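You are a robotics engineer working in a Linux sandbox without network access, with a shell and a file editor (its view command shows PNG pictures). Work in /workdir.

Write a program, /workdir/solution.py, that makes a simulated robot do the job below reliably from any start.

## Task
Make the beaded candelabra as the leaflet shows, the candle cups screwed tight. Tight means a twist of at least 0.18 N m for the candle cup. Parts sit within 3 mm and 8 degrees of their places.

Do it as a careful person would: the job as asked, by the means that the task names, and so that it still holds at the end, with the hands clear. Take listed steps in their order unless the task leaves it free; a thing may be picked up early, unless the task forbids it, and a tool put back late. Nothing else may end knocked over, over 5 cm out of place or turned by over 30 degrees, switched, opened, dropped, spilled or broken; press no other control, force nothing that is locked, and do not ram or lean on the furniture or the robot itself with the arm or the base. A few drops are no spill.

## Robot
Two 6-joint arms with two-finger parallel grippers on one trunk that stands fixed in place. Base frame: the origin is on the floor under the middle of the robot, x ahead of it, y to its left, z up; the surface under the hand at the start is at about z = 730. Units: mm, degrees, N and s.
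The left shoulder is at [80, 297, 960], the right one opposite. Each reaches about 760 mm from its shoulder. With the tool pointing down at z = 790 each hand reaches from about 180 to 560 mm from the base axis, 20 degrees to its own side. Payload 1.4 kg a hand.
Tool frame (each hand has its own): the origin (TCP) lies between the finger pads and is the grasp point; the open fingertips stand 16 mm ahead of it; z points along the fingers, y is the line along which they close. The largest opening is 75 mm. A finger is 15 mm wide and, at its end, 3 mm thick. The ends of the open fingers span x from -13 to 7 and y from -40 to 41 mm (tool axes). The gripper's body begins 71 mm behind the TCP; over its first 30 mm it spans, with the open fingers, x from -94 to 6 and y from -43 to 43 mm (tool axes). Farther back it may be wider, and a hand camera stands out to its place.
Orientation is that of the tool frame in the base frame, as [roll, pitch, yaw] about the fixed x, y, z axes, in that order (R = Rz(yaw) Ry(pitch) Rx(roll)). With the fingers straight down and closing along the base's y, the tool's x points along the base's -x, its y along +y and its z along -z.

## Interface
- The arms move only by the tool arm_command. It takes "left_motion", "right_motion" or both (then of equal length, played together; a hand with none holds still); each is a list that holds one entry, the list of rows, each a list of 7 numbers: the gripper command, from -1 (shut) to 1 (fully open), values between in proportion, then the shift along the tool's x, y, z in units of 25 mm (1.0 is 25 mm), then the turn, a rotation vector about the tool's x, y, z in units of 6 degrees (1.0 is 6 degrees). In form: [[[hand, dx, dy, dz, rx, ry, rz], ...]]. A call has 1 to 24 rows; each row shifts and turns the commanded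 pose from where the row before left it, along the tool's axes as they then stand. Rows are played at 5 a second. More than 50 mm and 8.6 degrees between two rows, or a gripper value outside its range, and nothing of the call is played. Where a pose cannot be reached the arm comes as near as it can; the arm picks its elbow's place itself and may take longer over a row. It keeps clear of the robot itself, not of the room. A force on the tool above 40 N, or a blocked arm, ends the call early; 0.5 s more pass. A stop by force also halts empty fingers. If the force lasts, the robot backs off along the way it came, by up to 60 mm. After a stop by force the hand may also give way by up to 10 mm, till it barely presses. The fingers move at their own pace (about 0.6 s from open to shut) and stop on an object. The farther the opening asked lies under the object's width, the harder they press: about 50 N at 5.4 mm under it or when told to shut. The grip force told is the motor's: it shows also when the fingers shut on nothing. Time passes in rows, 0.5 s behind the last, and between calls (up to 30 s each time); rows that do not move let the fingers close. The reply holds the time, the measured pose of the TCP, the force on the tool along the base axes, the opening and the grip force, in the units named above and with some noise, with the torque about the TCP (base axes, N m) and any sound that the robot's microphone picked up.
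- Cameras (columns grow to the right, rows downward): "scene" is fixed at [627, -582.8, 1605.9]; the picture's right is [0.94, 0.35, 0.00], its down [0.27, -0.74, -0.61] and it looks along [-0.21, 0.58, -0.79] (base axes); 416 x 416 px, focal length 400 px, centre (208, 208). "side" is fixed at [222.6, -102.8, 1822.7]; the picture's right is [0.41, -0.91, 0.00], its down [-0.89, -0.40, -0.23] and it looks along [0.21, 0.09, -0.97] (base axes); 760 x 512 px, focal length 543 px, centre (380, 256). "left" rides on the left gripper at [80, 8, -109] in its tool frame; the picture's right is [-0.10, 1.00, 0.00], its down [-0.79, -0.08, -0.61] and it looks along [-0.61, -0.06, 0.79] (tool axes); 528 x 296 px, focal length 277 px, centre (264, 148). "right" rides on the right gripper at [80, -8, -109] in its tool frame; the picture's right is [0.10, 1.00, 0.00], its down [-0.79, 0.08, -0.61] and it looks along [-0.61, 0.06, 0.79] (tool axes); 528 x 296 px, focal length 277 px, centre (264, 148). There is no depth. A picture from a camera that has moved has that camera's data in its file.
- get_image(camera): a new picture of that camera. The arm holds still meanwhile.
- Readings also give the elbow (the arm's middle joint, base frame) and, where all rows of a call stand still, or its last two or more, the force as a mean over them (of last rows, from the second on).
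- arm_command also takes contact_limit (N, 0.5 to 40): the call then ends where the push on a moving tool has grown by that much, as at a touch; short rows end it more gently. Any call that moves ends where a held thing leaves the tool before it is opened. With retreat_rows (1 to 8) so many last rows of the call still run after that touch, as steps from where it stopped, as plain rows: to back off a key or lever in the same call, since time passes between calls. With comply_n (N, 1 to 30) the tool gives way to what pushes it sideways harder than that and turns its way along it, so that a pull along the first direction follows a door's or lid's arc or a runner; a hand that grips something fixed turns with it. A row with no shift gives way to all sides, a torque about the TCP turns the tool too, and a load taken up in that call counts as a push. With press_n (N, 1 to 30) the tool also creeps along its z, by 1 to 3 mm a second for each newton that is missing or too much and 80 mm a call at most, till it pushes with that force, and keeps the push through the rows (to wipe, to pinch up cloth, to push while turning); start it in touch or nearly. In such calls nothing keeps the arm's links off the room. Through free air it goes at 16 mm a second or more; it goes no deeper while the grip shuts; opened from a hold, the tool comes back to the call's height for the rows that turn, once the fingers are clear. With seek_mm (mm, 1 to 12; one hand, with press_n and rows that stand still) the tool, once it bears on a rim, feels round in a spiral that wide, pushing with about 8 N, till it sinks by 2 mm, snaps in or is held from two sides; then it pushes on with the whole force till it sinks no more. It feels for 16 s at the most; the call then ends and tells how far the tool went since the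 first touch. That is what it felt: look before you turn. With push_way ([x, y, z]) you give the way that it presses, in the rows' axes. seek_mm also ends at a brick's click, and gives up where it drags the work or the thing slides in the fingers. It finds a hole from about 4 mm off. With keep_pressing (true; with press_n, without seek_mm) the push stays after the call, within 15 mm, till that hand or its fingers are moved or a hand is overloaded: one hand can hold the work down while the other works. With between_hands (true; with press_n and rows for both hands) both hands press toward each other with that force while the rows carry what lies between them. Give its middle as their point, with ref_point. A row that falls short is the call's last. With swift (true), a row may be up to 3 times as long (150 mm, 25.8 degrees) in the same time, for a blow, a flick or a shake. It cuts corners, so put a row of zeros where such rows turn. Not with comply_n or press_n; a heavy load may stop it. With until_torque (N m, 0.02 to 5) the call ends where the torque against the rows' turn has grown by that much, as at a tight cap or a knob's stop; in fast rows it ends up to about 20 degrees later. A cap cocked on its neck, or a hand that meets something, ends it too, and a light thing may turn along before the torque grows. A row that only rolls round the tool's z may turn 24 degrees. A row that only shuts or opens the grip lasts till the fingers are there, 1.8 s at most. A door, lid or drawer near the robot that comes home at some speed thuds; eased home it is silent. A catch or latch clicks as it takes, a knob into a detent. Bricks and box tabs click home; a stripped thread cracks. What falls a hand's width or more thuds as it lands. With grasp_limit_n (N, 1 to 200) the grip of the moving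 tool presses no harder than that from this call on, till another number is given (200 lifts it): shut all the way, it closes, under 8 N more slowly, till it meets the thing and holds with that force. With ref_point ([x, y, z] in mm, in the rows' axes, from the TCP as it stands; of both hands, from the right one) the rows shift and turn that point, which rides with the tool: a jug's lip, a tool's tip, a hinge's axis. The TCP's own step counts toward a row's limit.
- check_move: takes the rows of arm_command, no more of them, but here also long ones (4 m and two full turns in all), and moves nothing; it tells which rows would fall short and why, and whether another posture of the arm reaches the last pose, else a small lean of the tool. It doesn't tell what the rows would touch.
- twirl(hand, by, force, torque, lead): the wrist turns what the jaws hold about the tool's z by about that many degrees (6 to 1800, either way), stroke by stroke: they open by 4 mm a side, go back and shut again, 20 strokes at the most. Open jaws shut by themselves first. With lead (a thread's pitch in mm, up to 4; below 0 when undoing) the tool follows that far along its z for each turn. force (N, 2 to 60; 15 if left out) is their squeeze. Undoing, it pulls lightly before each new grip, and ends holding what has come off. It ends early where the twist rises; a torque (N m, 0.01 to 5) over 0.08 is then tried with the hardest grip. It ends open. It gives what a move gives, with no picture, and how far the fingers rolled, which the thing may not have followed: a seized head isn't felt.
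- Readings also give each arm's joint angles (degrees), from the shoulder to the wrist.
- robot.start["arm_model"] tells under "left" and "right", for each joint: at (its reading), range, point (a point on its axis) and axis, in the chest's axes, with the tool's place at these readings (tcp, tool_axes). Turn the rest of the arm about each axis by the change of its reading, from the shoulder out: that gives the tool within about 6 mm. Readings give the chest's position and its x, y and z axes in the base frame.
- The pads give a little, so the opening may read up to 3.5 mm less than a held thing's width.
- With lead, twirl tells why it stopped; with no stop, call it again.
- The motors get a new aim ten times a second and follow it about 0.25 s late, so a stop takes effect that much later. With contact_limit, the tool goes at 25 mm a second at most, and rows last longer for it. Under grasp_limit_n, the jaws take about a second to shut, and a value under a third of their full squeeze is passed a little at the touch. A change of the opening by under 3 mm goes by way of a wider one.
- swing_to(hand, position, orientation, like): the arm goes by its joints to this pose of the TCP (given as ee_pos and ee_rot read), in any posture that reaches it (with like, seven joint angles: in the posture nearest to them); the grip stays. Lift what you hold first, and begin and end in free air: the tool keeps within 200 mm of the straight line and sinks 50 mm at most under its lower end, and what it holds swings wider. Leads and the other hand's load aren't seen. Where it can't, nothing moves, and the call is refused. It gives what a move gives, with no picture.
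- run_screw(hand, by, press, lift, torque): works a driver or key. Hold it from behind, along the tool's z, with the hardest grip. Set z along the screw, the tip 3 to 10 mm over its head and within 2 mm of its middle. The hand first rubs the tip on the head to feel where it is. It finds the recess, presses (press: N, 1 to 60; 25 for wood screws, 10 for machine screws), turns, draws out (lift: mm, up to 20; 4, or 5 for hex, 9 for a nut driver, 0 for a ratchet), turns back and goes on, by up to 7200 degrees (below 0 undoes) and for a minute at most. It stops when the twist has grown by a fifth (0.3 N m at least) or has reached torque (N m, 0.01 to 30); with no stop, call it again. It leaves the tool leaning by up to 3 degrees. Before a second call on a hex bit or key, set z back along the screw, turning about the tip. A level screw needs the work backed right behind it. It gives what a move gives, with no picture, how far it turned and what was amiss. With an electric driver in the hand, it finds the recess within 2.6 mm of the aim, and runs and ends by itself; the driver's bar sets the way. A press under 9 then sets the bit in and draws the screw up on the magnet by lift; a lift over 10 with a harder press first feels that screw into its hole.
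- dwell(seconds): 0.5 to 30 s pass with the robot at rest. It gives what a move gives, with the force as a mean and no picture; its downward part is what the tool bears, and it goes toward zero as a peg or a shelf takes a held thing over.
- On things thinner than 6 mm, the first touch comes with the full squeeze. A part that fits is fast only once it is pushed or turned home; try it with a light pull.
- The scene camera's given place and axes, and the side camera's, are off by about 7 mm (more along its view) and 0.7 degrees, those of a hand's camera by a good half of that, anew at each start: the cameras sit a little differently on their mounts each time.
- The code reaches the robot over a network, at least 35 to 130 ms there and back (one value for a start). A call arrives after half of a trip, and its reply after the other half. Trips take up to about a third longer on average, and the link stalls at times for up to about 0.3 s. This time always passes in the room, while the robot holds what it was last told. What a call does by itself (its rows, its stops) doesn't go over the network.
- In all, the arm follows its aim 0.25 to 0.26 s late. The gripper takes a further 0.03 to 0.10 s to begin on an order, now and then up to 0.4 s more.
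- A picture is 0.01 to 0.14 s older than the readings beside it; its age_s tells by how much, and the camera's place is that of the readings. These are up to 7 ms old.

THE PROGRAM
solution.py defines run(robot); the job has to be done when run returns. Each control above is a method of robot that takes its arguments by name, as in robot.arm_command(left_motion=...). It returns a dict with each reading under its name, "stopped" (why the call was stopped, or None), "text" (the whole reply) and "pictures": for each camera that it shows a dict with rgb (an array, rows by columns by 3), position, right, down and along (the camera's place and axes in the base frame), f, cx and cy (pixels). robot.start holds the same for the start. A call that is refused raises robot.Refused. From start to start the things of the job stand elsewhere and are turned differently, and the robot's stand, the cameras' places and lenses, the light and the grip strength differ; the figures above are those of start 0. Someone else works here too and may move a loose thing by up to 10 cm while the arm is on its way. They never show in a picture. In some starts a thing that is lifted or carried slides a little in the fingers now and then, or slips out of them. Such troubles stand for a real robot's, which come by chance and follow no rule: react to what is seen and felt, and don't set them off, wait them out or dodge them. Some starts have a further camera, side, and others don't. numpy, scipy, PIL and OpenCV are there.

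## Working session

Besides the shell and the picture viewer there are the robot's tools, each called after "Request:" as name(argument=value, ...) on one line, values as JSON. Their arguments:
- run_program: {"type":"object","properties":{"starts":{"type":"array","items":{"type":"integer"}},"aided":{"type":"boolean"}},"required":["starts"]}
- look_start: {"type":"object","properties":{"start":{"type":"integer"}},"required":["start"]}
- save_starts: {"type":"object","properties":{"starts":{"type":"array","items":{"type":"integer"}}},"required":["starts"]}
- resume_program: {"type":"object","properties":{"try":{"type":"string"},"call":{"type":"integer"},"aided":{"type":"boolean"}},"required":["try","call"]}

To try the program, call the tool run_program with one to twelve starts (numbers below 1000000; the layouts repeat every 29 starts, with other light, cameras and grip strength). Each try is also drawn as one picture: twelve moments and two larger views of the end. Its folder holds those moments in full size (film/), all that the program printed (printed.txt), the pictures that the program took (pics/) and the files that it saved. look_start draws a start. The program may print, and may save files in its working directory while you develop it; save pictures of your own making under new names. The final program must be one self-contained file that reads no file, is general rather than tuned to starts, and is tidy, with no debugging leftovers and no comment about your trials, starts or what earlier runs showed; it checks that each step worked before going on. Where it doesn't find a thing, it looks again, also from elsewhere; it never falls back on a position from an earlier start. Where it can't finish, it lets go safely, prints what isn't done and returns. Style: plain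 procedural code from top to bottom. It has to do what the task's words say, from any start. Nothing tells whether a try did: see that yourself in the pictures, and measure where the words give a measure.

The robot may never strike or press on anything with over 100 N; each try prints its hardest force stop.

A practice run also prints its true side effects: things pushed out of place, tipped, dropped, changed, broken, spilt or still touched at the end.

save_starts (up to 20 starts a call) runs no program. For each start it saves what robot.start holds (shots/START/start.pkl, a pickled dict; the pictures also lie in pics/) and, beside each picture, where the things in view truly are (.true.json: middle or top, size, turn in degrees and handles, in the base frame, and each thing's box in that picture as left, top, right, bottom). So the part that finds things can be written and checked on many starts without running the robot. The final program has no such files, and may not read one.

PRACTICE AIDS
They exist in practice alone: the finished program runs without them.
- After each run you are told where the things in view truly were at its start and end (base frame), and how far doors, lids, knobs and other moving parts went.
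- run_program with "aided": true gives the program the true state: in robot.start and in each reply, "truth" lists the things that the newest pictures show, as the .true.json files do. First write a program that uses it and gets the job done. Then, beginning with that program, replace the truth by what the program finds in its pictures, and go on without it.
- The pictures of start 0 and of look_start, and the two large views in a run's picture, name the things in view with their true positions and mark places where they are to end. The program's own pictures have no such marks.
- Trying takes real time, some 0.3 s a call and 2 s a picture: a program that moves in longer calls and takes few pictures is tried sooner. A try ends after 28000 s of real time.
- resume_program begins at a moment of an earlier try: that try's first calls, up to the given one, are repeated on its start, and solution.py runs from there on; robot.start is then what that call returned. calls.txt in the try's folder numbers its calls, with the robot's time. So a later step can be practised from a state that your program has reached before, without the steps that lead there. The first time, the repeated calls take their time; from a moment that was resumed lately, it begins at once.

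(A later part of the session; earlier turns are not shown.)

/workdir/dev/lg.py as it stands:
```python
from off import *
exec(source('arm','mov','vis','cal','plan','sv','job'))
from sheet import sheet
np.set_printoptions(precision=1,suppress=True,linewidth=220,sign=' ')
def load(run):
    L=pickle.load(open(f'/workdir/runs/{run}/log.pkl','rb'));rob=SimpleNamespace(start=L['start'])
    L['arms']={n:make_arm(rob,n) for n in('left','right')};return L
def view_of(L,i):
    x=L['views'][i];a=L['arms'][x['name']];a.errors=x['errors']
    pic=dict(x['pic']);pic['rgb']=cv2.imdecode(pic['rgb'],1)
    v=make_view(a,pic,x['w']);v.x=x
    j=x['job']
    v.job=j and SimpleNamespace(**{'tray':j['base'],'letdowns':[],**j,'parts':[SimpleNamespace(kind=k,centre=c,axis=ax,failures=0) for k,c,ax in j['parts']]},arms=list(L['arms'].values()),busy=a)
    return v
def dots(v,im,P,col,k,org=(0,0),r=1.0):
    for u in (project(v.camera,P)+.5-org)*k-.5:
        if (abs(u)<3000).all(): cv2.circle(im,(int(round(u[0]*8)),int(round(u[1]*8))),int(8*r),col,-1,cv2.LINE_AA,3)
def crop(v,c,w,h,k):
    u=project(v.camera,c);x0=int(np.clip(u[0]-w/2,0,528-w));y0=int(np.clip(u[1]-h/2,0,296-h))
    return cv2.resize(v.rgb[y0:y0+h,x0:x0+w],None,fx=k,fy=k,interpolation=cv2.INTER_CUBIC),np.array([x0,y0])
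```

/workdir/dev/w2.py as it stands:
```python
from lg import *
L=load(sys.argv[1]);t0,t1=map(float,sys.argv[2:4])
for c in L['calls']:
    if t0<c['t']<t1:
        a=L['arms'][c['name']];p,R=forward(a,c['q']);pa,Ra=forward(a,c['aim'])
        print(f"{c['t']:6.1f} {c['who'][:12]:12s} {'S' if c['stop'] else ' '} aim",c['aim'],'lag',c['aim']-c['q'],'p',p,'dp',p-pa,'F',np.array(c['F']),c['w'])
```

Request:
run_program(starts=[40,41,42,43,44,45,46,47,48,49,50,55], aided=true)

```text
start 40: the program ran to its end; ended at 1140 s after 751 calls; force stops 0; side effects: none; picture: runs/014_start40/film.png
truly, at the start (base frame, mm): blue round bead middle [353.0, 162.0, 740.0], turned -83.0 degrees; white disc bead middle [536.0, -164.0, 745.0], turned 55.0 degrees; orange barrel bead middle [420.0, 168.0, 751.0], turned 126.0 degrees; drip dish middle [740.0, 293.0, 735.0], turned 171.0 degrees; green large round bead middle [337.0, -25.0, 743.0], turned -81.0 degrees; white disc bead middle [424.0, 404.0, 736.0], turned 116.0 degrees; red lantern bead middle [443.0, -227.0, 749.0], turned -159.0 degrees; orange barrel bead middle [629.0, 270.0, 751.0], turned 38.0 degrees; red lantern bead middle [295.0, -93.0, 740.0], turned 5.0 degrees; blue round bead middle [551.0, 255.0, 749.0], turned 103.0 degrees; drip dish middle [426.0, 244.0, 744.0], turned 49.0 degrees; blue round bead middle [387.0, -297.0, 740.0], turned -65.0 degrees; white disc bead middle [446.0, -99.0, 745.0], turned 12.0 degrees; orange barrel bead middle [502.0, -214.0, 751.0], turned 12.0 degrees; drip dish middle [637.0, -329.0, 735.0], turned 134.0 degrees; candle cup middle [608.0, -133.0, 757.0], turned -173.0 degrees
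truly, at the end (base frame, mm): blue round bead middle [532.0, 43.0, 873.0], turned -88.0 degrees; white disc bead middle [532.0, -35.0, 788.0], turned 67.0 degrees; orange barrel bead middle [532.0, 44.0, 831.0], turned 133.0 degrees; drip dish middle [532.0, 43.0, 889.0], turned 163.0 degrees; green large round bead middle [532.0, 44.0, 774.0], turned -90.0 degrees; white disc bead middle [532.0, 122.0, 788.0], turned 79.0 degrees; red lantern bead middle [532.0, 44.0, 853.0], turned -112.0 degrees; orange barrel bead middle [531.0, 122.0, 806.0], turned 18.0 degrees; red lantern bead middle [532.0, 43.0, 809.0], turned -1.0 degrees; blue round bead middle [531.0, 122.0, 771.0], turned 87.0 degrees; drip dish middle [531.0, 122.0, 823.0], turned 36.0 degrees; blue round bead middle [532.0, -35.0, 771.0], turned -29.0 degrees; white disc bead middle [532.0, 43.0, 793.0], turned 20.0 degrees; orange barrel bead middle [532.0, -35.0, 806.0], turned 31.0 degrees; drip dish middle [532.0, -35.0, 823.0], turned 165.0 degrees; candle cup middle [532.0, -35.0, 839.0], turned 163.0 degrees
Done: all parts are on their rods, and the three cups are tight.
end 1139.7 {-1: ['blue', 'white', 'orange', 'dish', 'cup'], 0: ['green', 'white', 'red', 'orange', 'red', 'blue', 'dish', 'cup'], 1: ['blue', 'white', 'orange', 'dish', 'cup']}

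start 41: the program ran to its end; ended at 1184 s after 802 calls; force stops 0; side effects: none; picture: runs/014_start41/film.png
truly, at the start (base frame, mm): blue round bead middle [544.0, 295.0, 749.0], turned 67.0 degrees; white disc bead middle [448.0, -15.0, 745.0], turned -55.0 degrees; orange barrel bead middle [623.0, 398.0, 742.0], turned -117.0 degrees; drip dish middle [476.0, 310.0, 744.0], turned -146.0 degrees; green large round bead middle [645.0, 24.0, 752.0], turned 102.0 degrees; white disc bead middle [698.0, 371.0, 736.0], turned -131.0 degrees; red lantern bead middle [440.0, 125.0, 749.0], turned 160.0 degrees; orange barrel bead middle [333.0, 386.0, 742.0], turned 50.0 degrees; red lantern bead middle [488.0, -126.0, 749.0], turned 135.0 degrees; blue round bead middle [441.0, -73.0, 749.0], turned 40.0 degrees; drip dish middle [350.0, 159.0, 735.0], turned -58.0 degrees; blue round bead middle [609.0, -142.0, 749.0], turned -16.0 degrees; white disc bead middle [620.0, 70.0, 745.0], turned -92.0 degrees; orange barrel bead middle [419.0, -142.0, 751.0], turned 1.0 degrees; drip dish middle [723.0, -273.0, 735.0], turned -2.0 degrees; candle cup middle [279.0, -110.0, 748.0], turned -99.0 degrees
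truly, at the end (base frame, mm): blue round bead middle [531.0, 123.0, 771.0], turned 46.0 degrees; white disc bead middle [528.0, -33.0, 788.0], turned -39.0 degrees; orange barrel bead middle [531.0, 122.0, 806.0], turned -149.0 degrees; drip dish middle [530.0, 45.0, 889.0], turned 80.0 degrees; green large round bead middle [529.0, 45.0, 774.0], turned 96.0 degrees; white disc bead middle [531.0, 123.0, 788.0], turned -161.0 degrees; red lantern bead middle [530.0, 44.0, 809.0], turned 154.0 degrees; orange barrel bead middle [530.0, 45.0, 831.0], turned 2.0 degrees; red lantern bead middle [530.0, 44.0, 853.0], turned 148.0 degrees; blue round bead middle [530.0, 45.0, 873.0], turned 52.0 degrees; drip dish middle [531.0, 123.0, 823.0], turned -55.0 degrees; blue round bead middle [528.0, -34.0, 771.0], turned -17.0 degrees; white disc bead middle [530.0, 45.0, 793.0], turned -76.0 degrees; orange barrel bead middle [528.0, -34.0, 806.0], turned -9.0 degrees; drip dish middle [528.0, -33.0, 823.0], turned 13.0 degrees; candle cup middle [528.0, -34.0, 839.0], turned -90.0 degrees
Done: all parts are on their rods, and the three cups are tight.
end 1184.2 {-1: ['blue', 'white', 'orange', 'dish', 'cup'], 0: ['green', 'white', 'red', 'orange', 'red', 'blue', 'dish', 'cup'], 1: ['blue', 'white', 'orange', 'dish', 'cup']}

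start 42: the program ran to its end; ended at 1132 s after 747 calls; force stops 0; side effects: none; picture: runs/014_start42/film.png
truly, at the start (base frame, mm): blue round bead middle [351.0, 144.0, 740.0], turned -129.0 degrees; white disc bead middle [348.0, -127.0, 736.0], turned 57.0 degrees; orange barrel bead middle [446.0, 47.0, 751.0], turned -50.0 degrees; drip dish middle [489.0, 237.0, 744.0], turned 64.0 degrees; green large round bead middle [619.0, 85.0, 752.0], turned -59.0 degrees; white disc bead middle [342.0, 393.0, 736.0], turned -35.0 degrees; red lantern bead middle [620.0, 141.0, 749.0], turned 2.0 degrees; orange barrel bead middle [456.0, 160.0, 751.0], turned -97.0 degrees; red lantern bead middle [660.0, -287.0, 740.0], turned 102.0 degrees; blue round bead middle [530.0, 394.0, 740.0], turned -5.0 degrees; drip dish middle [360.0, 276.0, 735.0], turned 139.0 degrees; blue round bead middle [341.0, 60.0, 740.0], turned 17.0 degrees; white disc bead middle [582.0, 201.0, 745.0], turned 99.0 degrees; orange barrel bead middle [453.0, -295.0, 742.0], turned -137.0 degrees; drip dish middle [579.0, -170.0, 744.0], turned -22.0 degrees; candle cup middle [646.0, -21.0, 757.0], turned -26.0 degrees
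truly, at the end (base frame, mm): blue round bead middle [533.0, 46.0, 873.0], turned -152.0 degrees; white disc bead middle [532.0, -32.0, 788.0], turned 77.0 degrees; orange barrel bead middle [533.0, 46.0, 831.0], turned -47.0 degrees; drip dish middle [533.0, 45.0, 889.0], turned -19.0 degrees; green large round bead middle [533.0, 46.0, 774.0], turned -43.0 degrees; white disc bead middle [533.0, 124.0, 788.0], turned -75.0 degrees; red lantern bead middle [533.0, 46.0, 809.0], turned -12.0 degrees; orange barrel bead middle [533.0, 124.0, 806.0], turned -99.0 degrees; red lantern bead middle [533.0, 46.0, 853.0], turned 131.0 degrees; blue round bead middle [534.0, 124.0, 771.0], turned -38.0 degrees; drip dish middle [533.0, 124.0, 823.0], turned 121.0 degrees; blue round bead middle [533.0, -32.0, 771.0], turned 22.0 degrees; white disc bead middle [533.0, 46.0, 793.0], turned 80.0 degrees; orange barrel bead middle [533.0, -32.0, 806.0], turned -109.0 degrees; drip dish middle [533.0, -33.0, 823.0], turned -7.0 degrees; candle cup middle [533.0, 46.0, 905.0], turned -91.0 degrees
Done: all parts are on their rods, and the three cups are tight.
end 1131.5 {-1: ['blue', 'white', 'orange', 'dish', 'cup'], 0: ['green', 'white', 'red', 'orange', 'red', 'blue', 'dish', 'cup'], 1: ['blue', 'white', 'orange', 'dish', 'cup']}

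start 43: the program ran to its end; ended at 516 s after 381 calls; force stops 0; side effects: none; picture: runs/014_start43/film.png
truly, at the start (base frame, mm): blue round bead middle [623.0, 42.0, 749.0], turned 122.0 degrees; white disc bead middle [626.0, -322.0, 745.0], turned -134.0 degrees; orange barrel bead middle [602.0, 271.0, 742.0], turned 120.0 degrees; drip dish middle [405.0, 280.0, 735.0], turned 130.0 degrees; green large round bead middle [309.0, -124.0, 743.0], turned -148.0 degrees; white disc bead middle [612.0, 130.0, 745.0], turned 96.0 degrees; red lantern bead middle [563.0, -337.0, 750.0], turned -8.0 degrees; orange barrel bead middle [584.0, 212.0, 751.0], turned 114.0 degrees; red lantern bead middle [606.0, -244.0, 749.0], turned 52.0 degrees; blue round bead middle [493.0, 300.0, 740.0], turned 110.0 degrees; drip dish middle [427.0, 110.0, 744.0], turned 90.0 degrees; blue round bead middle [428.0, -156.0, 749.0], turned 12.0 degrees; white disc bead middle [508.0, 100.0, 745.0], turned -165.0 degrees; orange barrel bead middle [584.0, -400.0, 742.0], turned -143.0 degrees; drip dish middle [318.0, -356.0, 735.0], turned -13.0 degrees; candle cup middle [427.0, -224.0, 757.0], turned -153.0 degrees
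truly, at the end (base frame, mm): blue round bead middle [531.0, -55.0, 873.0], turned 109.0 degrees; white disc bead middle [530.0, -133.0, 788.0], turned -89.0 degrees; orange barrel bead middle [531.0, -55.0, 831.0], turned 86.0 degrees; drip dish middle [530.0, 23.0, 823.0], turned 134.0 degrees; green large round bead middle [530.0, -55.0, 774.0], turned -155.0 degrees; white disc bead middle [531.0, -55.0, 793.0], turned 75.0 degrees; red lantern bead middle [530.0, -56.0, 853.0], turned 30.0 degrees; orange barrel bead middle [530.0, 23.0, 806.0], turned 106.0 degrees; red lantern bead middle [530.0, -55.0, 809.0], turned 73.0 degrees; blue round bead middle [531.0, 23.0, 771.0], turned 75.0 degrees; drip dish middle [530.0, -133.0, 823.0], turned 86.0 degrees; blue round bead middle [530.0, -133.0, 771.0], turned 11.0 degrees; white disc bead middle [530.0, 23.0, 788.0], turned -172.0 degrees; orange barrel bead middle [530.0, -133.0, 806.0], turned -113.0 degrees; drip dish middle [318.0, -356.0, 735.0], turned -13.0 degrees; candle cup middle [427.0, -224.0, 757.0], turned -152.0 degrees
Not done: dish on the middle rod, cup on the left rod, cup on the right rod, cup on the middle rod
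end 516.1 {-1: ['blue', 'white', 'orange', 'dish'], 0: ['green', 'white', 'red', 'orange', 'red', 'blue'], 1: ['blue', 'white', 'orange', 'dish']}

start 44: the program ran to its end; ended at 265 s after 201 calls; force stops 0; side effects: none; picture: runs/014_start44/film.png
truly, at the start (base frame, mm): blue round bead middle [444.0, 359.0, 749.0], turned -116.0 degrees; white disc bead middle [344.0, -203.0, 736.0], turned 167.0 degrees; orange barrel bead middle [615.0, 44.0, 751.0], turned -66.0 degrees; drip dish middle [595.0, 450.0, 735.0], turned 69.0 degrees; green large round bead middle [589.0, -221.0, 746.0], turned 80.0 degrees; white disc bead middle [327.0, 272.0, 736.0], turned -97.0 degrees; red lantern bead middle [428.0, -173.0, 749.0], turned -90.0 degrees; orange barrel bead middle [608.0, 340.0, 751.0], turned -2.0 degrees; red lantern bead middle [333.0, -130.0, 740.0], turned 31.0 degrees; blue round bead middle [362.0, 184.0, 740.0], turned 148.0 degrees; drip dish middle [463.0, 452.0, 735.0], turned 87.0 degrees; blue round bead middle [611.0, -104.0, 749.0], turned 62.0 degrees; white disc bead middle [440.0, 227.0, 745.0], turned -9.0 degrees; orange barrel bead middle [620.0, -11.0, 751.0], turned -58.0 degrees; drip dish middle [435.0, -86.0, 744.0], turned -40.0 degrees; candle cup middle [726.0, -151.0, 748.0], turned 88.0 degrees
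truly, at the end (base frame, mm): blue round bead middle [530.0, 173.0, 771.0], turned -118.0 degrees; white disc bead middle [530.0, 18.0, 788.0], turned -165.0 degrees; orange barrel bead middle [615.0, 44.0, 751.0], turned -66.0 degrees; drip dish middle [595.0, 450.0, 735.0], turned 69.0 degrees; green large round bead middle [530.0, 95.0, 774.0], turned 62.0 degrees; white disc bead middle [327.0, 272.0, 736.0], turned -97.0 degrees; red lantern bead middle [428.0, -173.0, 749.0], turned -90.0 degrees; orange barrel bead middle [608.0, 340.0, 751.0], turned -2.0 degrees; red lantern bead middle [333.0, -130.0, 740.0], turned 31.0 degrees; blue round bead middle [362.0, 184.0, 740.0], turned 148.0 degrees; drip dish middle [463.0, 452.0, 735.0], turned 87.0 degrees; blue round bead middle [530.0, 17.0, 771.0], turned 75.0 degrees; white disc bead middle [531.0, 174.0, 788.0], turned -14.0 degrees; orange barrel bead middle [620.0, -11.0, 751.0], turned -58.0 degrees; drip dish middle [435.0, -86.0, 744.0], turned -40.0 degrees; candle cup middle [726.0, -151.0, 748.0], turned 88.0 degrees
Not done: white on the middle rod, orange on the left rod, orange on the right rod, red on the middle rod, orange on the middle rod, red on the middle rod, blue on the middle rod, dish on the left rod, dish on the right rod, dish on the middle rod, cup on the left rod, cup on the right rod, cup on the middle rod
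end 264.6 {-1: ['blue', 'white'], 0: ['green'], 1: ['blue', 'white']}

start 45: the program ran to its end; ended at 1170 s after 766 calls; force stops 0; side effects: none; picture: runs/014_start45/film.png
truly, at the start (base frame, mm): blue round bead middle [643.0, 34.0, 749.0], turned -160.0 degrees; white disc bead middle [738.0, -246.0, 736.0], turned 17.0 degrees; orange barrel bead middle [764.0, 303.0, 742.0], turned -117.0 degrees; drip dish middle [634.0, 171.0, 744.0], turned 156.0 degrees; green large round bead middle [503.0, -299.0, 743.0], turned -48.0 degrees; white disc bead middle [438.0, 245.0, 745.0], turned 74.0 degrees; red lantern bead middle [353.0, 119.0, 740.0], turned 35.0 degrees; orange barrel bead middle [574.0, 270.0, 751.0], turned -93.0 degrees; red lantern bead middle [459.0, 157.0, 749.0], turned -168.0 degrees; blue round bead middle [706.0, 336.0, 740.0], turned 124.0 degrees; drip dish middle [331.0, -40.0, 735.0], turned -97.0 degrees; blue round bead middle [626.0, -153.0, 749.0], turned -66.0 degrees; white disc bead middle [574.0, 383.0, 736.0], turned 133.0 degrees; orange barrel bead middle [384.0, -303.0, 742.0], turned 112.0 degrees; drip dish middle [432.0, -137.0, 744.0], turned -27.0 degrees; candle cup middle [576.0, -297.0, 748.0], turned -132.0 degrees
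truly, at the end (base frame, mm): blue round bead middle [532.0, 44.0, 873.0], turned -167.0 degrees; white disc bead middle [531.0, -34.0, 788.0], turned 53.0 degrees; orange barrel bead middle [532.0, 44.0, 831.0], turned -135.0 degrees; drip dish middle [532.0, 122.0, 823.0], turned 146.0 degrees; green large round bead middle [532.0, 44.0, 774.0], turned -13.0 degrees; white disc bead middle [532.0, 44.0, 793.0], turned 53.0 degrees; red lantern bead middle [531.0, 44.0, 809.0], turned 14.0 degrees; orange barrel bead middle [532.0, 123.0, 806.0], turned -112.0 degrees; red lantern bead middle [532.0, 44.0, 853.0], turned 177.0 degrees; blue round bead middle [533.0, 123.0, 771.0], turned 100.0 degrees; drip dish middle [532.0, 44.0, 889.0], turned -133.0 degrees; blue round bead middle [531.0, -34.0, 771.0], turned -51.0 degrees; white disc bead middle [532.0, 123.0, 788.0], turned 101.0 degrees; orange barrel bead middle [531.0, -34.0, 806.0], turned 139.0 degrees; drip dish middle [532.0, -34.0, 823.0], turned -23.0 degrees; candle cup middle [531.0, -34.0, 839.0], turned -136.0 degrees
Done: all parts are on their rods, and the three cups are tight.
end 1170.4 {-1: ['blue', 'white', 'orange', 'dish', 'cup'], 0: ['green', 'white', 'red', 'orange', 'red', 'blue', 'dish', 'cup'], 1: ['blue', 'white', 'orange', 'dish', 'cup']}

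start 46: the program ran to its end; ended at 1182 s after 777 calls; force stops 0; side effects: none; picture: runs/014_start46/film.png
truly, at the start (base frame, mm): blue round bead middle [477.0, 251.0, 749.0], turned -147.0 degrees; white disc bead middle [532.0, -210.0, 745.0], turned -120.0 degrees; orange barrel bead middle [462.0, 127.0, 751.0], turned 134.0 degrees; drip dish middle [571.0, 182.0, 744.0], turned 161.0 degrees; green large round bead middle [491.0, 43.0, 752.0], turned 166.0 degrees; white disc bead middle [402.0, 93.0, 736.0], turned -162.0 degrees; red lantern bead middle [635.0, -339.0, 740.0], turned 69.0 degrees; orange barrel bead middle [523.0, 362.0, 742.0], turned 70.0 degrees; red lantern bead middle [468.0, -270.0, 749.0], turned 104.0 degrees; blue round bead middle [687.0, 347.0, 740.0], turned -4.0 degrees; drip dish middle [665.0, 160.0, 744.0], turned -90.0 degrees; blue round bead middle [410.0, -349.0, 740.0], turned -56.0 degrees; white disc bead middle [508.0, 124.0, 745.0], turned -24.0 degrees; orange barrel bead middle [430.0, -32.0, 742.0], turned -83.0 degrees; drip dish middle [675.0, 96.0, 744.0], turned 68.0 degrees; candle cup middle [676.0, -41.0, 757.0], turned 146.0 degrees
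truly, at the end (base frame, mm): blue round bead middle [581.0, -6.0, 873.0], turned -173.0 degrees; white disc bead middle [580.0, -84.0, 788.0], turned -110.0 degrees; orange barrel bead middle [581.0, -6.0, 831.0], turned 150.0 degrees; drip dish middle [582.0, 72.0, 823.0], turned 149.0 degrees; green large round bead middle [581.0, -6.0, 774.0], turned 156.0 degrees; white disc bead middle [581.0, -6.0, 793.0], turned 178.0 degrees; red lantern bead middle [581.0, -6.0, 853.0], turned 101.0 degrees; orange barrel bead middle [581.0, 72.0, 806.0], turned 38.0 degrees; red lantern bead middle [581.0, -6.0, 809.0], turned 117.0 degrees; blue round bead middle [581.0, 72.0, 771.0], turned -31.0 degrees; drip dish middle [580.0, -84.0, 823.0], turned -89.0 degrees; blue round bead middle [580.0, -84.0, 771.0], turned -26.0 degrees; white disc bead middle [581.0, 72.0, 788.0], turned -26.0 degrees; orange barrel bead middle [580.0, -84.0, 806.0], turned -62.0 degrees; drip dish middle [581.0, -6.0, 889.0], turned 75.0 degrees; candle cup middle [581.0, 72.0, 839.0], turned 133.0 degrees
Done: all parts are on their rods, and the three cups are tight.
end 1182.3 {-1: ['blue', 'white', 'orange', 'dish', 'cup'], 0: ['green', 'white', 'red', 'orange', 'red', 'blue', 'dish', 'cup'], 1: ['blue', 'white', 'orange', 'dish', 'cup']}

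start 47: the program ran to its end; ended at 1213 s after 807 calls; force stops 0; side effects: none; picture: runs/014_start47/film.png
truly, at the start (base frame, mm): blue round bead middle [431.0, -47.0, 749.0], turned -81.0 degrees; white disc bead middle [321.0, -62.0, 736.0], turned 157.0 degrees; orange barrel bead middle [476.0, 366.0, 742.0], turned -73.0 degrees; drip dish middle [567.0, 281.0, 744.0], turned -107.0 degrees; green large round bead middle [452.0, -172.0, 752.0], turned 100.0 degrees; white disc bead middle [416.0, 302.0, 745.0], turned -73.0 degrees; red lantern bead middle [519.0, -225.0, 749.0], turned 24.0 degrees; orange barrel bead middle [561.0, 372.0, 740.0], turned 177.0 degrees; red lantern bead middle [629.0, 119.0, 749.0], turned -15.0 degrees; blue round bead middle [379.0, 43.0, 740.0], turned 127.0 degrees; drip dish middle [342.0, 119.0, 735.0], turned -62.0 degrees; blue round bead middle [593.0, -101.0, 749.0], turned 4.0 degrees; white disc bead middle [442.0, 171.0, 745.0], turned 30.0 degrees; orange barrel bead middle [568.0, -324.0, 742.0], turned 164.0 degrees; drip dish middle [624.0, -34.0, 744.0], turned -104.0 degrees; candle cup middle [444.0, -228.0, 757.0], turned 34.0 degrees
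truly, at the end (base frame, mm): blue round bead middle [550.0, 120.0, 771.0], turned -63.0 degrees; white disc bead middle [534.0, -36.0, 788.0], turned 171.0 degrees; orange barrel bead middle [550.0, 120.0, 806.0], turned -174.0 degrees; drip dish middle [550.0, 120.0, 823.0], turned -133.0 degrees; green large round bead middle [542.0, 43.0, 774.0], turned 137.0 degrees; white disc bead middle [549.0, 120.0, 788.0], turned -99.0 degrees; red lantern bead middle [542.0, 43.0, 853.0], turned -7.0 degrees; orange barrel bead middle [541.0, 43.0, 831.0], turned -42.0 degrees; red lantern bead middle [542.0, 42.0, 809.0], turned -21.0 degrees; blue round bead middle [542.0, 43.0, 873.0], turned 94.0 degrees; drip dish middle [541.0, 43.0, 889.0], turned -106.0 degrees; blue round bead middle [534.0, -35.0, 771.0], turned 7.0 degrees; white disc bead middle [542.0, 43.0, 793.0], turned 13.0 degrees; orange barrel bead middle [534.0, -35.0, 806.0], turned -170.0 degrees; drip dish middle [534.0, -35.0, 823.0], turned -118.0 degrees; candle cup middle [534.0, -35.0, 839.0], turned 13.0 degrees
Done: all parts are on their rods, and the three cups are tight.
end 1213.3 {-1: ['blue', 'white', 'orange', 'dish', 'cup'], 0: ['green', 'white', 'red', 'orange', 'red', 'blue', 'dish', 'cup'], 1: ['blue', 'white', 'orange', 'dish', 'cup']}

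start 48: the program ran to its end; ended at 1230 s after 797 calls; force stops 0; side effects: none; picture: runs/014_start48/film.png
truly, at the start (base frame, mm): blue round bead middle [458.0, 70.0, 749.0], turned 117.0 degrees; white disc bead middle [562.0, -179.0, 745.0], turned -111.0 degrees; orange barrel bead middle [423.0, 337.0, 751.0], turned -88.0 degrees; drip dish middle [629.0, 141.0, 744.0], turned -27.0 degrees; green large round bead middle [347.0, -20.0, 743.0], turned 148.0 degrees; white disc bead middle [429.0, 191.0, 745.0], turned 5.0 degrees; red lantern bead middle [420.0, 3.0, 749.0], turned -83.0 degrees; orange barrel bead middle [587.0, 443.0, 742.0], turned 89.0 degrees; red lantern bead middle [321.0, -188.0, 740.0], turned 75.0 degrees; blue round bead middle [625.0, 62.0, 749.0], turned 0.0 degrees; drip dish middle [430.0, 265.0, 744.0], turned -178.0 degrees; blue round bead middle [617.0, 15.0, 749.0], turned -54.0 degrees; white disc bead middle [579.0, 278.0, 745.0], turned 116.0 degrees; orange barrel bead middle [352.0, 146.0, 742.0], turned 58.0 degrees; drip dish middle [448.0, -161.0, 744.0], turned -70.0 degrees; candle cup middle [491.0, -263.0, 748.0], turned -75.0 degrees
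truly, at the end (base frame, mm): blue round bead middle [532.0, 172.0, 771.0], turned 131.0 degrees; white disc bead middle [532.0, 94.0, 793.0], turned -137.0 degrees; orange barrel bead middle [532.0, 94.0, 831.0], turned -119.0 degrees; drip dish middle [532.0, 94.0, 889.0], turned 17.0 degrees; green large round bead middle [532.0, 94.0, 774.0], turned 173.0 degrees; white disc bead middle [532.0, 16.0, 788.0], turned -10.0 degrees; red lantern bead middle [532.0, 94.0, 853.0], turned -93.0 degrees; orange barrel bead middle [532.0, 172.0, 806.0], turned 56.0 degrees; red lantern bead middle [532.0, 94.0, 809.0], turned 114.0 degrees; blue round bead middle [532.0, 94.0, 873.0], turned -26.0 degrees; drip dish middle [532.0, 172.0, 823.0], turned -180.0 degrees; blue round bead middle [533.0, 16.0, 771.0], turned -55.0 degrees; white disc bead middle [532.0, 171.0, 788.0], turned 103.0 degrees; orange barrel bead middle [532.0, 16.0, 806.0], turned 53.0 degrees; drip dish middle [532.0, 16.0, 823.0], turned -21.0 degrees; candle cup middle [532.0, 16.0, 839.0], turned -76.0 degrees
Done: all parts are on their rods, and the three cups are tight.
end 1230.4 {-1: ['blue', 'white', 'orange', 'dish', 'cup'], 0: ['green', 'white', 'red', 'orange', 'red', 'blue', 'dish', 'cup'], 1: ['blue', 'white', 'orange', 'dish', 'cup']}

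start 49: the program ran to its end; ended at 1162 s after 789 calls; force stops 0; side effects: none; picture: runs/014_start49/film.png
truly, at the start (base frame, mm): blue round bead middle [449.0, -77.0, 749.0], turned 92.0 degrees; white disc bead middle [574.0, -195.0, 745.0], turned 90.0 degrees; orange barrel bead middle [594.0, 39.0, 751.0], turned -81.0 degrees; drip dish middle [671.0, 306.0, 735.0], turned -66.0 degrees; green large round bead middle [438.0, -184.0, 752.0], turned -179.0 degrees; white disc bead middle [428.0, 14.0, 745.0], turned 18.0 degrees; red lantern bead middle [382.0, -32.0, 740.0], turned 90.0 degrees; orange barrel bead middle [434.0, 100.0, 751.0], turned -178.0 degrees; red lantern bead middle [417.0, -399.0, 740.0], turned 66.0 degrees; blue round bead middle [641.0, 22.0, 749.0], turned 143.0 degrees; drip dish middle [354.0, 42.0, 735.0], turned 9.0 degrees; blue round bead middle [620.0, -46.0, 749.0], turned 75.0 degrees; white disc bead middle [630.0, 184.0, 745.0], turned 6.0 degrees; orange barrel bead middle [521.0, -224.0, 751.0], turned 158.0 degrees; drip dish middle [711.0, -401.0, 735.0], turned 25.0 degrees; candle cup middle [471.0, -267.0, 757.0], turned 117.0 degrees
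truly, at the end (base frame, mm): blue round bead middle [529.0, -133.0, 771.0], turned 83.0 degrees; white disc bead middle [529.0, -133.0, 788.0], turned 50.0 degrees; orange barrel bead middle [527.0, -55.0, 831.0], turned -70.0 degrees; drip dish middle [525.0, 23.0, 823.0], turned -104.0 degrees; green large round bead middle [527.0, -54.0, 774.0], turned -167.0 degrees; white disc bead middle [527.0, -54.0, 793.0], turned 18.0 degrees; red lantern bead middle [526.0, -55.0, 853.0], turned 112.0 degrees; orange barrel bead middle [525.0, 23.0, 806.0], turned 170.0 degrees; red lantern bead middle [526.0, -55.0, 809.0], turned 109.0 degrees; blue round bead middle [525.0, 23.0, 771.0], turned 127.0 degrees; drip dish middle [527.0, -55.0, 889.0], turned -42.0 degrees; blue round bead middle [526.0, -55.0, 873.0], turned 41.0 degrees; white disc bead middle [525.0, 23.0, 788.0], turned -12.0 degrees; orange barrel bead middle [529.0, -133.0, 806.0], turned 169.0 degrees; drip dish middle [529.0, -133.0, 823.0], turned 56.0 degrees; candle cup middle [529.0, -133.0, 839.0], turned 101.0 degrees
Done: all parts are on their rods, and the three cups are tight.
end 1161.9 {-1: ['blue', 'white', 'orange', 'dish', 'cup'], 0: ['green', 'white', 'red', 'orange', 'red', 'blue', 'dish', 'cup'], 1: ['blue', 'white', 'orange', 'dish', 'cup']}

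start 50: the program ran to its end; ended at 351 s after 272 calls; force stops 0; side effects: none; picture: runs/014_start50/film.png
truly, at the start (base frame, mm): blue round bead middle [687.0, -32.0, 749.0], turned 102.0 degrees; white disc bead middle [488.0, -359.0, 736.0], turned 170.0 degrees; orange barrel bead middle [580.0, 170.0, 751.0], turned 1.0 degrees; drip dish middle [474.0, 236.0, 744.0], turned 126.0 degrees; green large round bead middle [691.0, -323.0, 743.0], turned -154.0 degrees; white disc bead middle [668.0, 24.0, 745.0], turned -31.0 degrees; red lantern bead middle [397.0, -13.0, 740.0], turned 165.0 degrees; orange barrel bead middle [421.0, 327.0, 742.0], turned -119.0 degrees; red lantern bead middle [352.0, -172.0, 740.0], turned 35.0 degrees; blue round bead middle [474.0, 163.0, 749.0], turned 52.0 degrees; drip dish middle [677.0, 367.0, 735.0], turned 151.0 degrees; blue round bead middle [548.0, -364.0, 740.0], turned 13.0 degrees; white disc bead middle [498.0, 337.0, 736.0], turned -159.0 degrees; orange barrel bead middle [534.0, -273.0, 751.0], turned 91.0 degrees; drip dish middle [546.0, -225.0, 744.0], turned -4.0 degrees; candle cup middle [484.0, -138.0, 757.0], turned 110.0 degrees
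truly, at the end (base frame, mm): blue round bead middle [687.0, -32.0, 749.0], turned 102.0 degrees; white disc bead middle [578.0, -77.0, 788.0], turned -153.0 degrees; orange barrel bead middle [570.0, 176.0, 751.0], turned -28.0 degrees; drip dish middle [474.0, 236.0, 744.0], turned 126.0 degrees; green large round bead middle [571.0, 0.0, 774.0], turned -114.0 degrees; white disc bead middle [692.0, 14.0, 745.0], turned 19.0 degrees; red lantern bead middle [397.0, -13.0, 740.0], turned 165.0 degrees; orange barrel bead middle [421.0, 327.0, 742.0], turned -119.0 degrees; red lantern bead middle [352.0, -172.0, 740.0], turned 35.0 degrees; blue round bead middle [564.0, 78.0, 771.0], turned 53.0 degrees; drip dish middle [677.0, 367.0, 735.0], turned 151.0 degrees; blue round bead middle [578.0, -78.0, 771.0], turned 48.0 degrees; white disc bead middle [564.0, 78.0, 788.0], turned 177.0 degrees; orange barrel bead middle [534.0, -273.0, 751.0], turned 91.0 degrees; drip dish middle [546.0, -225.0, 744.0], turned -4.0 degrees; candle cup middle [484.0, -138.0, 757.0], turned 111.0 degrees
Not done: white on the middle rod, orange on the left rod, orange on the right rod, red on the middle rod, orange on the middle rod, red on the middle rod, blue on the middle rod, dish on the left rod, dish on the right rod, dish on the middle rod, cup on the left rod, cup on the right rod, cup on the middle rod
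end 350.9 {-1: ['blue', 'white'], 0: ['green'], 1: ['blue', 'white']}

start 55: the program ran to its end; ended at 454 s after 353 calls; force stops 0; side effects: none; picture: runs/014_start55/film.png
truly, at the start (base frame, mm): blue round bead middle [404.0, 190.0, 740.0], turned -89.0 degrees; white disc bead middle [624.0, -189.0, 736.0], turned 176.0 degrees; orange barrel bead middle [692.0, 507.0, 742.0], turned 88.0 degrees; drip dish middle [676.0, 239.0, 744.0], turned 83.0 degrees; green large round bead middle [490.0, -43.0, 752.0], turned -55.0 degrees; white disc bead middle [414.0, 331.0, 736.0], turned -42.0 degrees; red lantern bead middle [506.0, 153.0, 749.0], turned 101.0 degrees; orange barrel bead middle [488.0, 409.0, 751.0], turned 135.0 degrees; red lantern bead middle [660.0, -37.0, 749.0], turned 114.0 degrees; blue round bead middle [474.0, 345.0, 749.0], turned -98.0 degrees; drip dish middle [680.0, 389.0, 744.0], turned 24.0 degrees; blue round bead middle [382.0, 33.0, 740.0], turned -9.0 degrees; white disc bead middle [408.0, 105.0, 736.0], turned -44.0 degrees; orange barrel bead middle [537.0, -126.0, 751.0], turned 41.0 degrees; drip dish middle [486.0, 58.0, 744.0], turned 169.0 degrees; candle cup middle [402.0, -21.0, 748.0], turned -93.0 degrees
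truly, at the end (base frame, mm): blue round bead middle [404.0, 190.0, 740.0], turned -89.0 degrees; white disc bead middle [580.0, 67.0, 788.0], turned -160.0 degrees; orange barrel bead middle [580.0, 145.0, 831.0], turned 54.0 degrees; drip dish middle [676.0, 239.0, 744.0], turned 83.0 degrees; green large round bead middle [579.0, 145.0, 774.0], turned -31.0 degrees; white disc bead middle [579.0, 223.0, 788.0], turned -55.0 degrees; red lantern bead middle [580.0, 146.0, 809.0], turned 102.0 degrees; orange barrel bead middle [580.0, 223.0, 806.0], turned 111.0 degrees; red lantern bead middle [748.0, -60.0, 740.0], turned -125.0 degrees; blue round bead middle [580.0, 224.0, 771.0], turned -113.0 degrees; drip dish middle [680.0, 389.0, 744.0], turned 24.0 degrees; blue round bead middle [580.0, 68.0, 771.0], turned 9.0 degrees; white disc bead middle [579.0, 145.0, 793.0], turned -31.0 degrees; orange barrel bead middle [580.0, 67.0, 806.0], turned 83.0 degrees; drip dish middle [501.0, 85.0, 744.0], turned 169.0 degrees; candle cup middle [402.0, -21.0, 748.0], turned -93.0 degrees
Not done: red on the middle rod, blue on the middle rod, dish on the left rod, dish on the right rod, dish on the middle rod, cup on the left rod, cup on the right rod, cup on the middle rod
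end 453.6 {-1: ['blue', 'white', 'orange'], 0: ['green', 'white', 'red', 'orange'], 1: ['blue', 'white', 'orange']}
```

```bash
cd /workdir; f(){ sed 's/stopped in row/row/; s/the force on the tool changed by as much as was asked; the comma[a-z]*/touch/; s/array//g; s/np.float64//g' | cut -c1-190; }; for s in 43 44; do echo "=== $s"; grep calibrated runs/014_start$s/out.txt | f; tail -12 runs/014_start$s/out.txt | f; done; echo === 50; grep calibrated runs/014_start50/out.txt | f; tail -42 runs/014_start50/out.txt | f; echo === 55; tail -24 runs/014_start55/out.txt | f
```

```text
=== 43
  61.8 #56 calibrated True (([531.3, -54. ,  -0. ]), ([ 177., -150.,  267.]), {}, [('white', 0.88), ('white', 0.86), ('orange', 0.74)])
 509.5 #375   stop travel<take out of reach p [ 316.  -345.   793.7] F [0.6, -0.4, -0.1] w 58.1
 510.3 #376   stop withdraw<take out of reach p [ 316.1 -345.   793.7] F [1.6, -0.2, 0.8] w 58.1
 510.3 #376  take None
 510.3 #376 PLAN dish (0,) right [ 318.8 -356.3  735. ] h-12 t32 lift 0 cost 80.5 onto 28
 511.4 #377   stop travel<take out of reach p [ 316.1 -345.   793.8] F [0.3, -0.2, -0.5] w 58.1
 512.2 #378   stop withdraw<take out of reach p [ 316.1 -345.   793.8] F [0.4, 0.6, -1.0] w 58.1
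 512.2 #378  take None
 512.2 #378 PLAN dish (0,) right [ 318.8 -356.3  735. ] h-12 t32 lift 0 cost 85.5 onto 28
 513.3 #379   stop travel<take out of reach p [ 316.1 -345.   793.8] F [0.1, 0.3, -0.6] w 58.1
 514.2 #380   stop withdraw<take out of reach p [ 316.1 -345.   793.8] F [-0.4, -0.7, -0.4] w 58.1
 514.2 #380  take None
 514.2 #380 == FIT dish 0 False cpu 28
=== 44
  59.4 #56 calibrated True (([ 532.1,   95.6,    0.1]), ([ 159., -207.,  210.]), {}, [('green', 0.92), ('cup', 0.9), ('dish', 0.8)])
 257.7 #195   stop travel<take out of reach p [ 316.9  268.4  794.6] F [0.4, 0.0, 0.6] w 40.0
 258.6 #196   stop withdraw<take out of reach p [ 316.9  268.4  794.6] F [-0.2, -0.1, -0.6] w 40.0
 258.6 #196  take None
 258.6 #196 PLAN white (0,) left [ 328.9  272.9  736. ] h-6 t32 lift 0 cost 75.5 onto -23
 259.7 #197   stop travel<take out of reach p [ 316.9  268.4  794.6] F [1.1, 0.3, -0.2] w 40.0
 260.6 #198   stop withdraw<take out of reach p [ 316.9  268.4  794.6] F [-1.3, 0.0, 0.0] w 40.0
 260.6 #198  take None
 260.6 #198 PLAN white (0,) left [ 328.9  272.9  736. ] h-6 t32 lift 0 cost 80.5 onto -23
 261.7 #199   stop travel<take out of reach p [ 316.9  268.4  794.6] F [-0.7, -0.5, -0.3] w 40.0
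 262.6 #200   stop withdraw<take out of reach p [ 316.9  268.4  794.6] F [-0.3, -0.4, 0.3] w 40.0
 262.6 #200  take None
 262.6 #200 == FIT white 0 False cpu 22
=== 50
  58.2 #56 calibrated True (([580.3,  -3.8,   0.5]), ([ 168., -189.,  228.]), {}, [('dish', 0.96), ('orange', 0.96), ('white', 0.78)])
 241.0 #179  look v46 0.53 moved [ 17.3 -12.2  -1.5] axis [ 0.  0.  1.] err [-7.  -8.2  0.2] tilt 0
 241.0 #179  take None
 241.0 #179 PLAN white (0,) None
 241.0 #179 PLAN 1 () None
 249.2 #186 SEARCHED [580.3  -3.8 739. ] {} [('white', ([ 687.7,   22.8,  744.9]), ([ 0.,  0.,  1.]), 0.68)]
 249.2 #186 PLAN white (0,) left [ 687.7   22.8  744.9] h-48 t56 lift 0 cost 5.7 onto -30
 254.4 #189  look v50 0.81 moved [-0.9  0.1 -1.8] axis [ 0.  0.  1.] err [-3.2  1.9 -1.9] tilt 0
 261.1 #194  take None
 261.1 #194 PLAN white (0,) left [ 686.8   22.9  743.1] h-48 t56 lift 0 cost 11.4 onto -30
 262.0 #196  look v51 0.76 moved [ 0.2  0.2  0.5] axis [ 0.  0.  1.] err [-3.   7.  -1.4] tilt 0
 268.6 #201  take None
 268.6 #201 PLAN white (0,) left [ 687.    23.   743.6] h-48 t56 lift 0 cost 16.1 onto -30
 269.6 #203  look v52 0.76 moved [ 0.  -0.   0.3] axis [ 0.  0.  1.] err [-3.   7.  -1.2] tilt 0
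 276.4 #208  take None
 276.4 #208 PLAN white (0,) left [ 687.    23.   743.8] h-48 t56 lift 0 cost 21.0 onto -30
 277.4 #210  look v53 0.79 moved [ 0.3 -0.3  0.3] axis [ 0.  0.  1.] err [-4.7  8.7 -0.9] tilt 0
 284.1 #215  take None
 284.1 #215 PLAN white (0,) left [ 687.3   22.7  744.1] h-48 t56 lift 0 cost 26.0 onto -30
 285.1 #217  look v54 0.73 moved [ 0.2 -0.5  0. ] axis [ 0.  0.  1.] err [-4.5  8.2 -0.8] tilt 0
 292.2 #222  take None
 292.2 #222 PLAN white (0,) left [ 687.5   22.2  744.2] h-48 t56 lift 0 cost 31.2 onto -30
 293.2 #224  look v55 0.80 moved [ 0.5 -0.  -0.1] axis [ 0.  0.  1.] err [-3.9  8.2 -0.9] tilt 0
 299.9 #229  take None
 299.9 #229 PLAN white (0,) left [ 688.1   22.2  744.1] h-48 t56 lift 0 cost 36.2 onto -30
 300.8 #231  look v56 0.86 moved [-0.2 -0.5  0. ] axis [ 0.  0.  1.] err [-4.1  7.7 -0.9] tilt 0
 307.4 #236  take None
 307.4 #236 PLAN white (0,) left [ 687.9   21.7  744.1] h-48 t56 lift 0 cost 41.4 onto -30
 308.4 #238  look v57 0.80 moved [ 0.4 -0.1 -0.2] axis [ 0.  0.  1.] err [-3.6  7.6 -1.1] tilt 0
 315.2 #243  take None
 315.2 #243 PLAN white (0,) left [ 688.4   21.6  743.9] h-48 t56 lift 0 cost 46.5 onto -30
 316.2 #245  look v58 0.77 moved [-0.  -0.2 -0.2] axis [ 0.  0.  1.] err [-3.6  7.4 -1.3] tilt 0
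 323.0 #250  take None
 323.0 #250 PLAN white (0,) left [ 688.4   21.4  743.7] h-48 t56 lift 0 cost 51.7 onto -30
 324.0 #252  look v59 0.78 moved [-0.  -0.3 -0.2] axis [ 0.  0.  1.] err [-3.7  7.1 -1.5] tilt 0
 330.9 #257  take None
 330.9 #257 PLAN white (0,) left [ 688.3   21.1  743.5] h-48 t56 lift 0 cost 56.9 onto -30
 331.8 #259  look v60 0.79 moved [ 0.2 -0.2  0.8] axis [ 0.  0.  1.] err [-3.5  6.9 -0.7] tilt 0
 339.4 #264  take None
 339.4 #264 PLAN white (0,) left [ 688.5   20.9  744.3] h-48 t56 lift 0 cost 61.6 onto -30
 340.4 #266  look v61 0.81 moved [ 0.4  0.2 -0.3] axis [ 0.  0.  1.] err [-3.1  7.1 -1. ] tilt 0
 347.2 #271  take None
 347.2 #271 == FIT white 0 False cpu 22
=== 55
 363.5 #284  held v62 0.83 [  2.8   0.   10.4] lean [ 1.1 -0.9] err [-2.6  0.1 -0.5] tilt 0
 363.5 #284  rod 0.67 [-0.5 -1.3 -1.9] hl [-0.1 -1.4 -1.9]
 369.8 #288  FEEL orange False [11.   0.5 -9.6] F [-1.0, 0.7, 0.2]
 372.3 #291  held v63 0.89 [ 1.8 -0.1 12.3] lean [ 3. -2.] err [-1.2 -1.4 -0.1] tilt 0
 372.3 #291  rod 0.64 [-0.2 -2.1 -1.1] hl [ 0.4 -2.1 -1.1]
 378.4 #295  FEEL orange True [ -2.   -0.3 -11.8] F [0.0, 0.5, 1.4]
 384.1 #299  seen v64 0.83 -0.8 err [ 0.2  0.8 -1. ] tilt 0
 384.1 #299 == FIT orange 0 True cpu 22
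 384.1 #299 PLAN red (0,) left [659.9 -35.3 748.8] h-17 t56 lift 0 cost 3.6 onto -17
 387.7 #302  look v65 0.90 moved [-0.5 -1.5 -0.5] axis [ 0.  0.  1.] err [-0.6  0.2 -0.6] tilt 0
 394.3 #307  take None
 394.3 #307 PLAN red (0,) left [659.4 -36.8 748.4] h-17 t56 lift 0 cost 8.6 onto -17
 395.2 #309  look v66 None
 405.1 #316 SEARCHED [659.4 -36.8 748.4] {} [('red', ([745.8, -60.8, 740. ]), ([ 0.,  0.,  1.]), 0.9)]
 405.1 #316  take None
 405.1 #316 PLAN red (0,) None
 405.1 #316 PLAN 1 () None
 427.8 #334 SEARCHED [ 580.2  145.8  739. ] {} [('red', ([746.9, -60. , 740. ]), ([ 0.,  0.,  1.]), 0.78)]
 427.8 #334 PLAN red (0,) None
 427.8 #334 PLAN 1 () None
 450.1 #352 SEARCHED [ 580.2  145.8  739. ] {} [('red', ([746.6, -60.2, 740. ]), ([ 0.,  0.,  1.]), 0.78)]
 450.1 #352 PLAN red (0,) None
 450.1 #352 PLAN 1 () None
 450.1 #352 == FIT red 0 False cpu 25
```

```bash
cd /workdir && f(){ sed 's/stopped in row/row/; s/the force on the tool changed by as much as was asked; the comma[a-z]*/touch/; s/array//g; s/np.float64//g' | cut -c1-190; }; grep -m6 -B2 'out of reach' runs/014_start43/out.txt | f | head -12;  grep -m6 -B2 'out of reach' runs/014_start44/out.txt | f | head -8; grep -c 'out of reach' runs/014_start*/out.txt; sed -n '300,312p' runs/014_start43/calls.txt | cut -c1-300; grep -h 'out of reach' runs/014_start4[0-25-9]/out.txt runs/014_start5*/out.txt | f; python3 dev/w2.py 014_start43 480 494 | cut -c1-200;  python3 dev/w2.py 014_start44 228 240 | cut -c1-200
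```

```text
 444.7 #323 == FIT dish 1 True cpu 22
 444.7 #323 PLAN dish (-1,) right [ 318.8 -356.3  735. ] h-12 t32 lift 0 cost -2.6 onto 20
 451.3 #326   stop travel<take out of reach p [ 310.2 -358.4  800.9] F [0.0, 0.0, 1.1] w 58.5
 452.6 #327  take None
 452.6 #327 PLAN dish (-1,) right [ 318.8 -356.3  735. ] h-12 t32 lift 0 cost 1.9 onto 20
 453.8 #328   stop travel<take out of reach p [ 298.  -353.5  811.1] F [1.6, -0.8, 0.4] w 58.5
--
 481.5 #348 == FIT dish -1 True cpu 24
 481.5 #348 PLAN dish (0,) right [ 318.8 -356.3  735. ] h-12 t32 lift 0 cost 10.5 onto 28
 484.4 #349   stop travel<take out of reach p [ 316.5 -345.1  793.9] F [1.1, -1.0, -0.2] w 58.1
 485.2 #350   stop withdraw<take out of reach p [ 316.2 -345.   793.8] F [1.3, -1.0, -0.6] w 58.1
 485.2 #350  take None
 175.1 #129 == FIT green 0 True cpu 13
 175.1 #129 PLAN white (1,) left [ 328.9  272.9  736. ] h-6 t32 lift 0 cost -2.2 onto -15
 177.8 #130   stop travel<take out of reach p [ 316.7  272.2  789. ] F [1.6, -0.5, -0.3] w 40.2
 178.6 #131   stop withdraw<take out of reach p [ 316.6  272.2  788.9] F [0.9, -1.1, -1.1] w 40.2
--
 226.7 #167 == FIT white -1 True cpu 16
 226.7 #167 PLAN white (0,) left [ 328.9  272.9  736. ] h-6 t32 lift 0 cost 5.5 onto -23
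 231.7 #169   stop travel<take out of reach p [ 317.6  268.1  793.5] F [1.5, -0.6, -0.8] w 40.0
runs/014_start40/out.txt:0
runs/014_start41/out.txt:0
runs/014_start42/out.txt:0
runs/014_start43/out.txt:34
runs/014_start44/out.txt:34
runs/014_start45/out.txt:0
runs/014_start46/out.txt:0
runs/014_start47/out.txt:0
runs/014_start48/out.txt:0
runs/014_start49/out.txt:0
runs/014_start50/out.txt:0
runs/014_start55/out.txt:0
300 412.1 s arm_command
301 412.9 s arm_command
302 416.1 s arm_command
303 417.4 s arm_command
304 419.0 s arm_command
305 420.3 s arm_command
306 421.5 s arm_command
307 421.6 s get_image
308 425.2 s arm_command
309 425.3 s get_image
310 427.7 s arm_command
311 428.6 s arm_command
312 430.1 s arm_command
 480.3 open_jaws<le   aim [20.1 34.2 96.2 15.  -1.1  2.3] lag [-0.2 -0.2  0.7 -0.5  0.2 -0.1] p [ 525.2 -130.2  843.5] dp [ 1.   1.2  1.1] F [ 1.1  0.4  0.9] 58.1
 481.5 withdraw<let   aim [ 20.1  27.  106.4  12.   -1.1   2.3] lag [-0.2 -0.2  0.3 -0.5  0.2 -0.1] p [ 490.9 -142.6  846.8] dp [-0.6  0.7 -0.4] F [ 2.4  1.  -1. ] 58.1
 484.4 travel<take  S aim [ -9.9  -2.4 158.7 -10.4  -1.4   1.8] lag [ 0.  0.  0.  0.  0.  0.] p [ 316.  -347.6  799.9] dp [ 0.  0.  0.] F [ 1.1 -1.  -0.2] 58.1
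 485.2 withdraw<tak S aim [ -9.9  -2.4 158.7 -10.3  -1.4   1.8] lag [ 0.  0.  0.  0.  0.  0.] p [ 315.7 -347.5  799.7] dp [ 0.  0.  0.] F [ 1.3 -1.  -0.6] 58.1
 486.3 travel<take  S aim [ -9.9  -2.4 158.7 -10.3  -1.4   1.8] lag [ 0.  0.  0.  0.  0.  0.] p [ 315.6 -347.5  799.7] dp [ 0.  0.  0.] F [ 1.1 -0.6 -1.4] 58.1
 487.2 withdraw<tak S aim [ -9.9  -2.4 158.7 -10.3  -1.4   1.8] lag [ 0.  0.  0.  0.  0.  0.] p [ 315.6 -347.5  799.7] dp [ 0.  0.  0.] F [ 1.9  1.1 -0.5] 58.1
 488.2 travel<take  S aim [ -9.9  -2.4 158.7 -10.3  -1.4   1.8] lag [ 0.  0.  0.  0.  0.  0.] p [ 315.6 -347.5  799.7] dp [ 0.  0.  0.] F [ 0.4  0.  -1. ] 58.1
 489.1 withdraw<tak S aim [ -9.9  -2.4 158.7 -10.3  -1.4   1.8] lag [ 0.  0.  0.  0.  0.  0.] p [ 315.6 -347.5  799.7] dp [ 0.  0.  0.] F [ 1.5  0.  -1. ] 58.1
 490.2 travel<take  S aim [ -9.9  -2.4 158.7 -10.3  -1.4   1.8] lag [ 0.  0.  0.  0.  0.  0.] p [ 315.6 -347.5  799.7] dp [ 0.  0.  0.] F [ 0.5 -0.5 -0.5] 58.1
 491.0 withdraw<tak S aim [ -9.9  -2.4 158.7 -10.3  -1.4   1.8] lag [ 0.  0.  0.  0.  0.  0.] p [ 315.6 -347.5  799.7] dp [ 0.  0.  0.] F [ 0.6 -0.4 -1. ] 58.1
 492.1 travel<take  S aim [ -9.9  -2.4 158.7 -10.3  -1.4   1.8] lag [ 0.  0.  0.  0.  0.  0.] p [ 315.6 -347.5  799.7] dp [ 0.  0.  0.] F [ 1.1 -0.7  0. ] 58.1
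 492.9 withdraw<tak S aim [ -9.9  -2.4 158.7 -10.3  -1.4   1.8] lag [ 0.  0.  0.  0.  0.  0.] p [ 315.6 -347.5  799.7] dp [ 0.  0.  0.] F [ 1.2 -1.3 -0.2] 58.1
 228.9 travel<take    aim [-31.8  31.1  70.2  43.2   0.9  -0.2] lag [-0.   0.  -0.3 -0.   0.3 -0.1] p [ 494.9   32.5  973.5] dp [-1.5  0.  -1.7] F [-1.   0.6 -1.3] 40.0
 231.7 travel<take  S aim [ -8.3  -3.4 159.7 -11.4   1.4  -0.6] lag [ 0.  0.  0.  0.  0.  0.] p [ 317.6  266.3  801.4] dp [ 0.  0.  0.] F [ 1.5 -0.6 -0.8] 40.0
 232.5 withdraw<tak S aim [ -8.3  -3.4 159.8 -11.4   1.4  -0.6] lag [ 0.  0.  0.  0.  0.  0.] p [ 316.9  266.4  800.9] dp [ 0.  0.  0.] F [ 1.  -1.2 -0.8] 40.0
 233.7 travel<take  S aim [ -8.3  -3.4 159.8 -11.4   1.4  -0.6] lag [ 0.  0.  0.  0.  0.  0.] p [ 316.9  266.4  800.9] dp [ 0.  0.  0.] F [ 1.6 -0.3 -0.8] 40.0
 234.5 withdraw<tak S aim [ -8.3  -3.4 159.8 -11.4   1.4  -0.6] lag [ 0.  0.  0.  0.  0.  0.] p [ 316.8  266.4  800.9] dp [ 0.  0.  0.] F [ 1.1 -0.5  0.2] 40.0
 235.7 travel<take  S aim [ -8.3  -3.4 159.8 -11.4   1.4  -0.6] lag [ 0.  0.  0.  0.  0.  0.] p [ 316.8  266.4  800.9] dp [ 0.  0.  0.] F [ 1.3 -0.9 -0.1] 40.0
 236.6 withdraw<tak S aim [ -8.2  -4.  159.8 -11.    1.4  -0.6] lag [ 0.  0.  0.  0.  0.  0.] p [ 317.   266.5  802.7] dp [ 0.  0.  0.] F [ 1.1  0.3 -0.3] 40.0
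 237.7 travel<take  S aim [ -8.2  -4.  159.8 -11.    1.4  -0.6] lag [ 0.  0.  0.  0.  0.  0.] p [ 317.   266.5  802.7] dp [ 0.  0.  0.] F [ 1.1 -0.2  0.3] 40.0
 238.6 withdraw<tak S aim [ -8.2  -4.  159.8 -11.    1.4  -0.6] lag [ 0.  0.  0.  0.  0.  0.] p [ 317.   266.5  802.7] dp [ 0.  0.  0.] F [ 0.1 -0.8 -0.5] 40.0
 239.7 travel<take  S aim [ -8.2  -4.  159.8 -11.    1.4  -0.6] lag [ 0.  0.  0.  0.  0.  0.] p [ 317.   266.5  802.7] dp [ 0.  0.  0.] F [-0.1 -0.1 -0.5] 40.0
```

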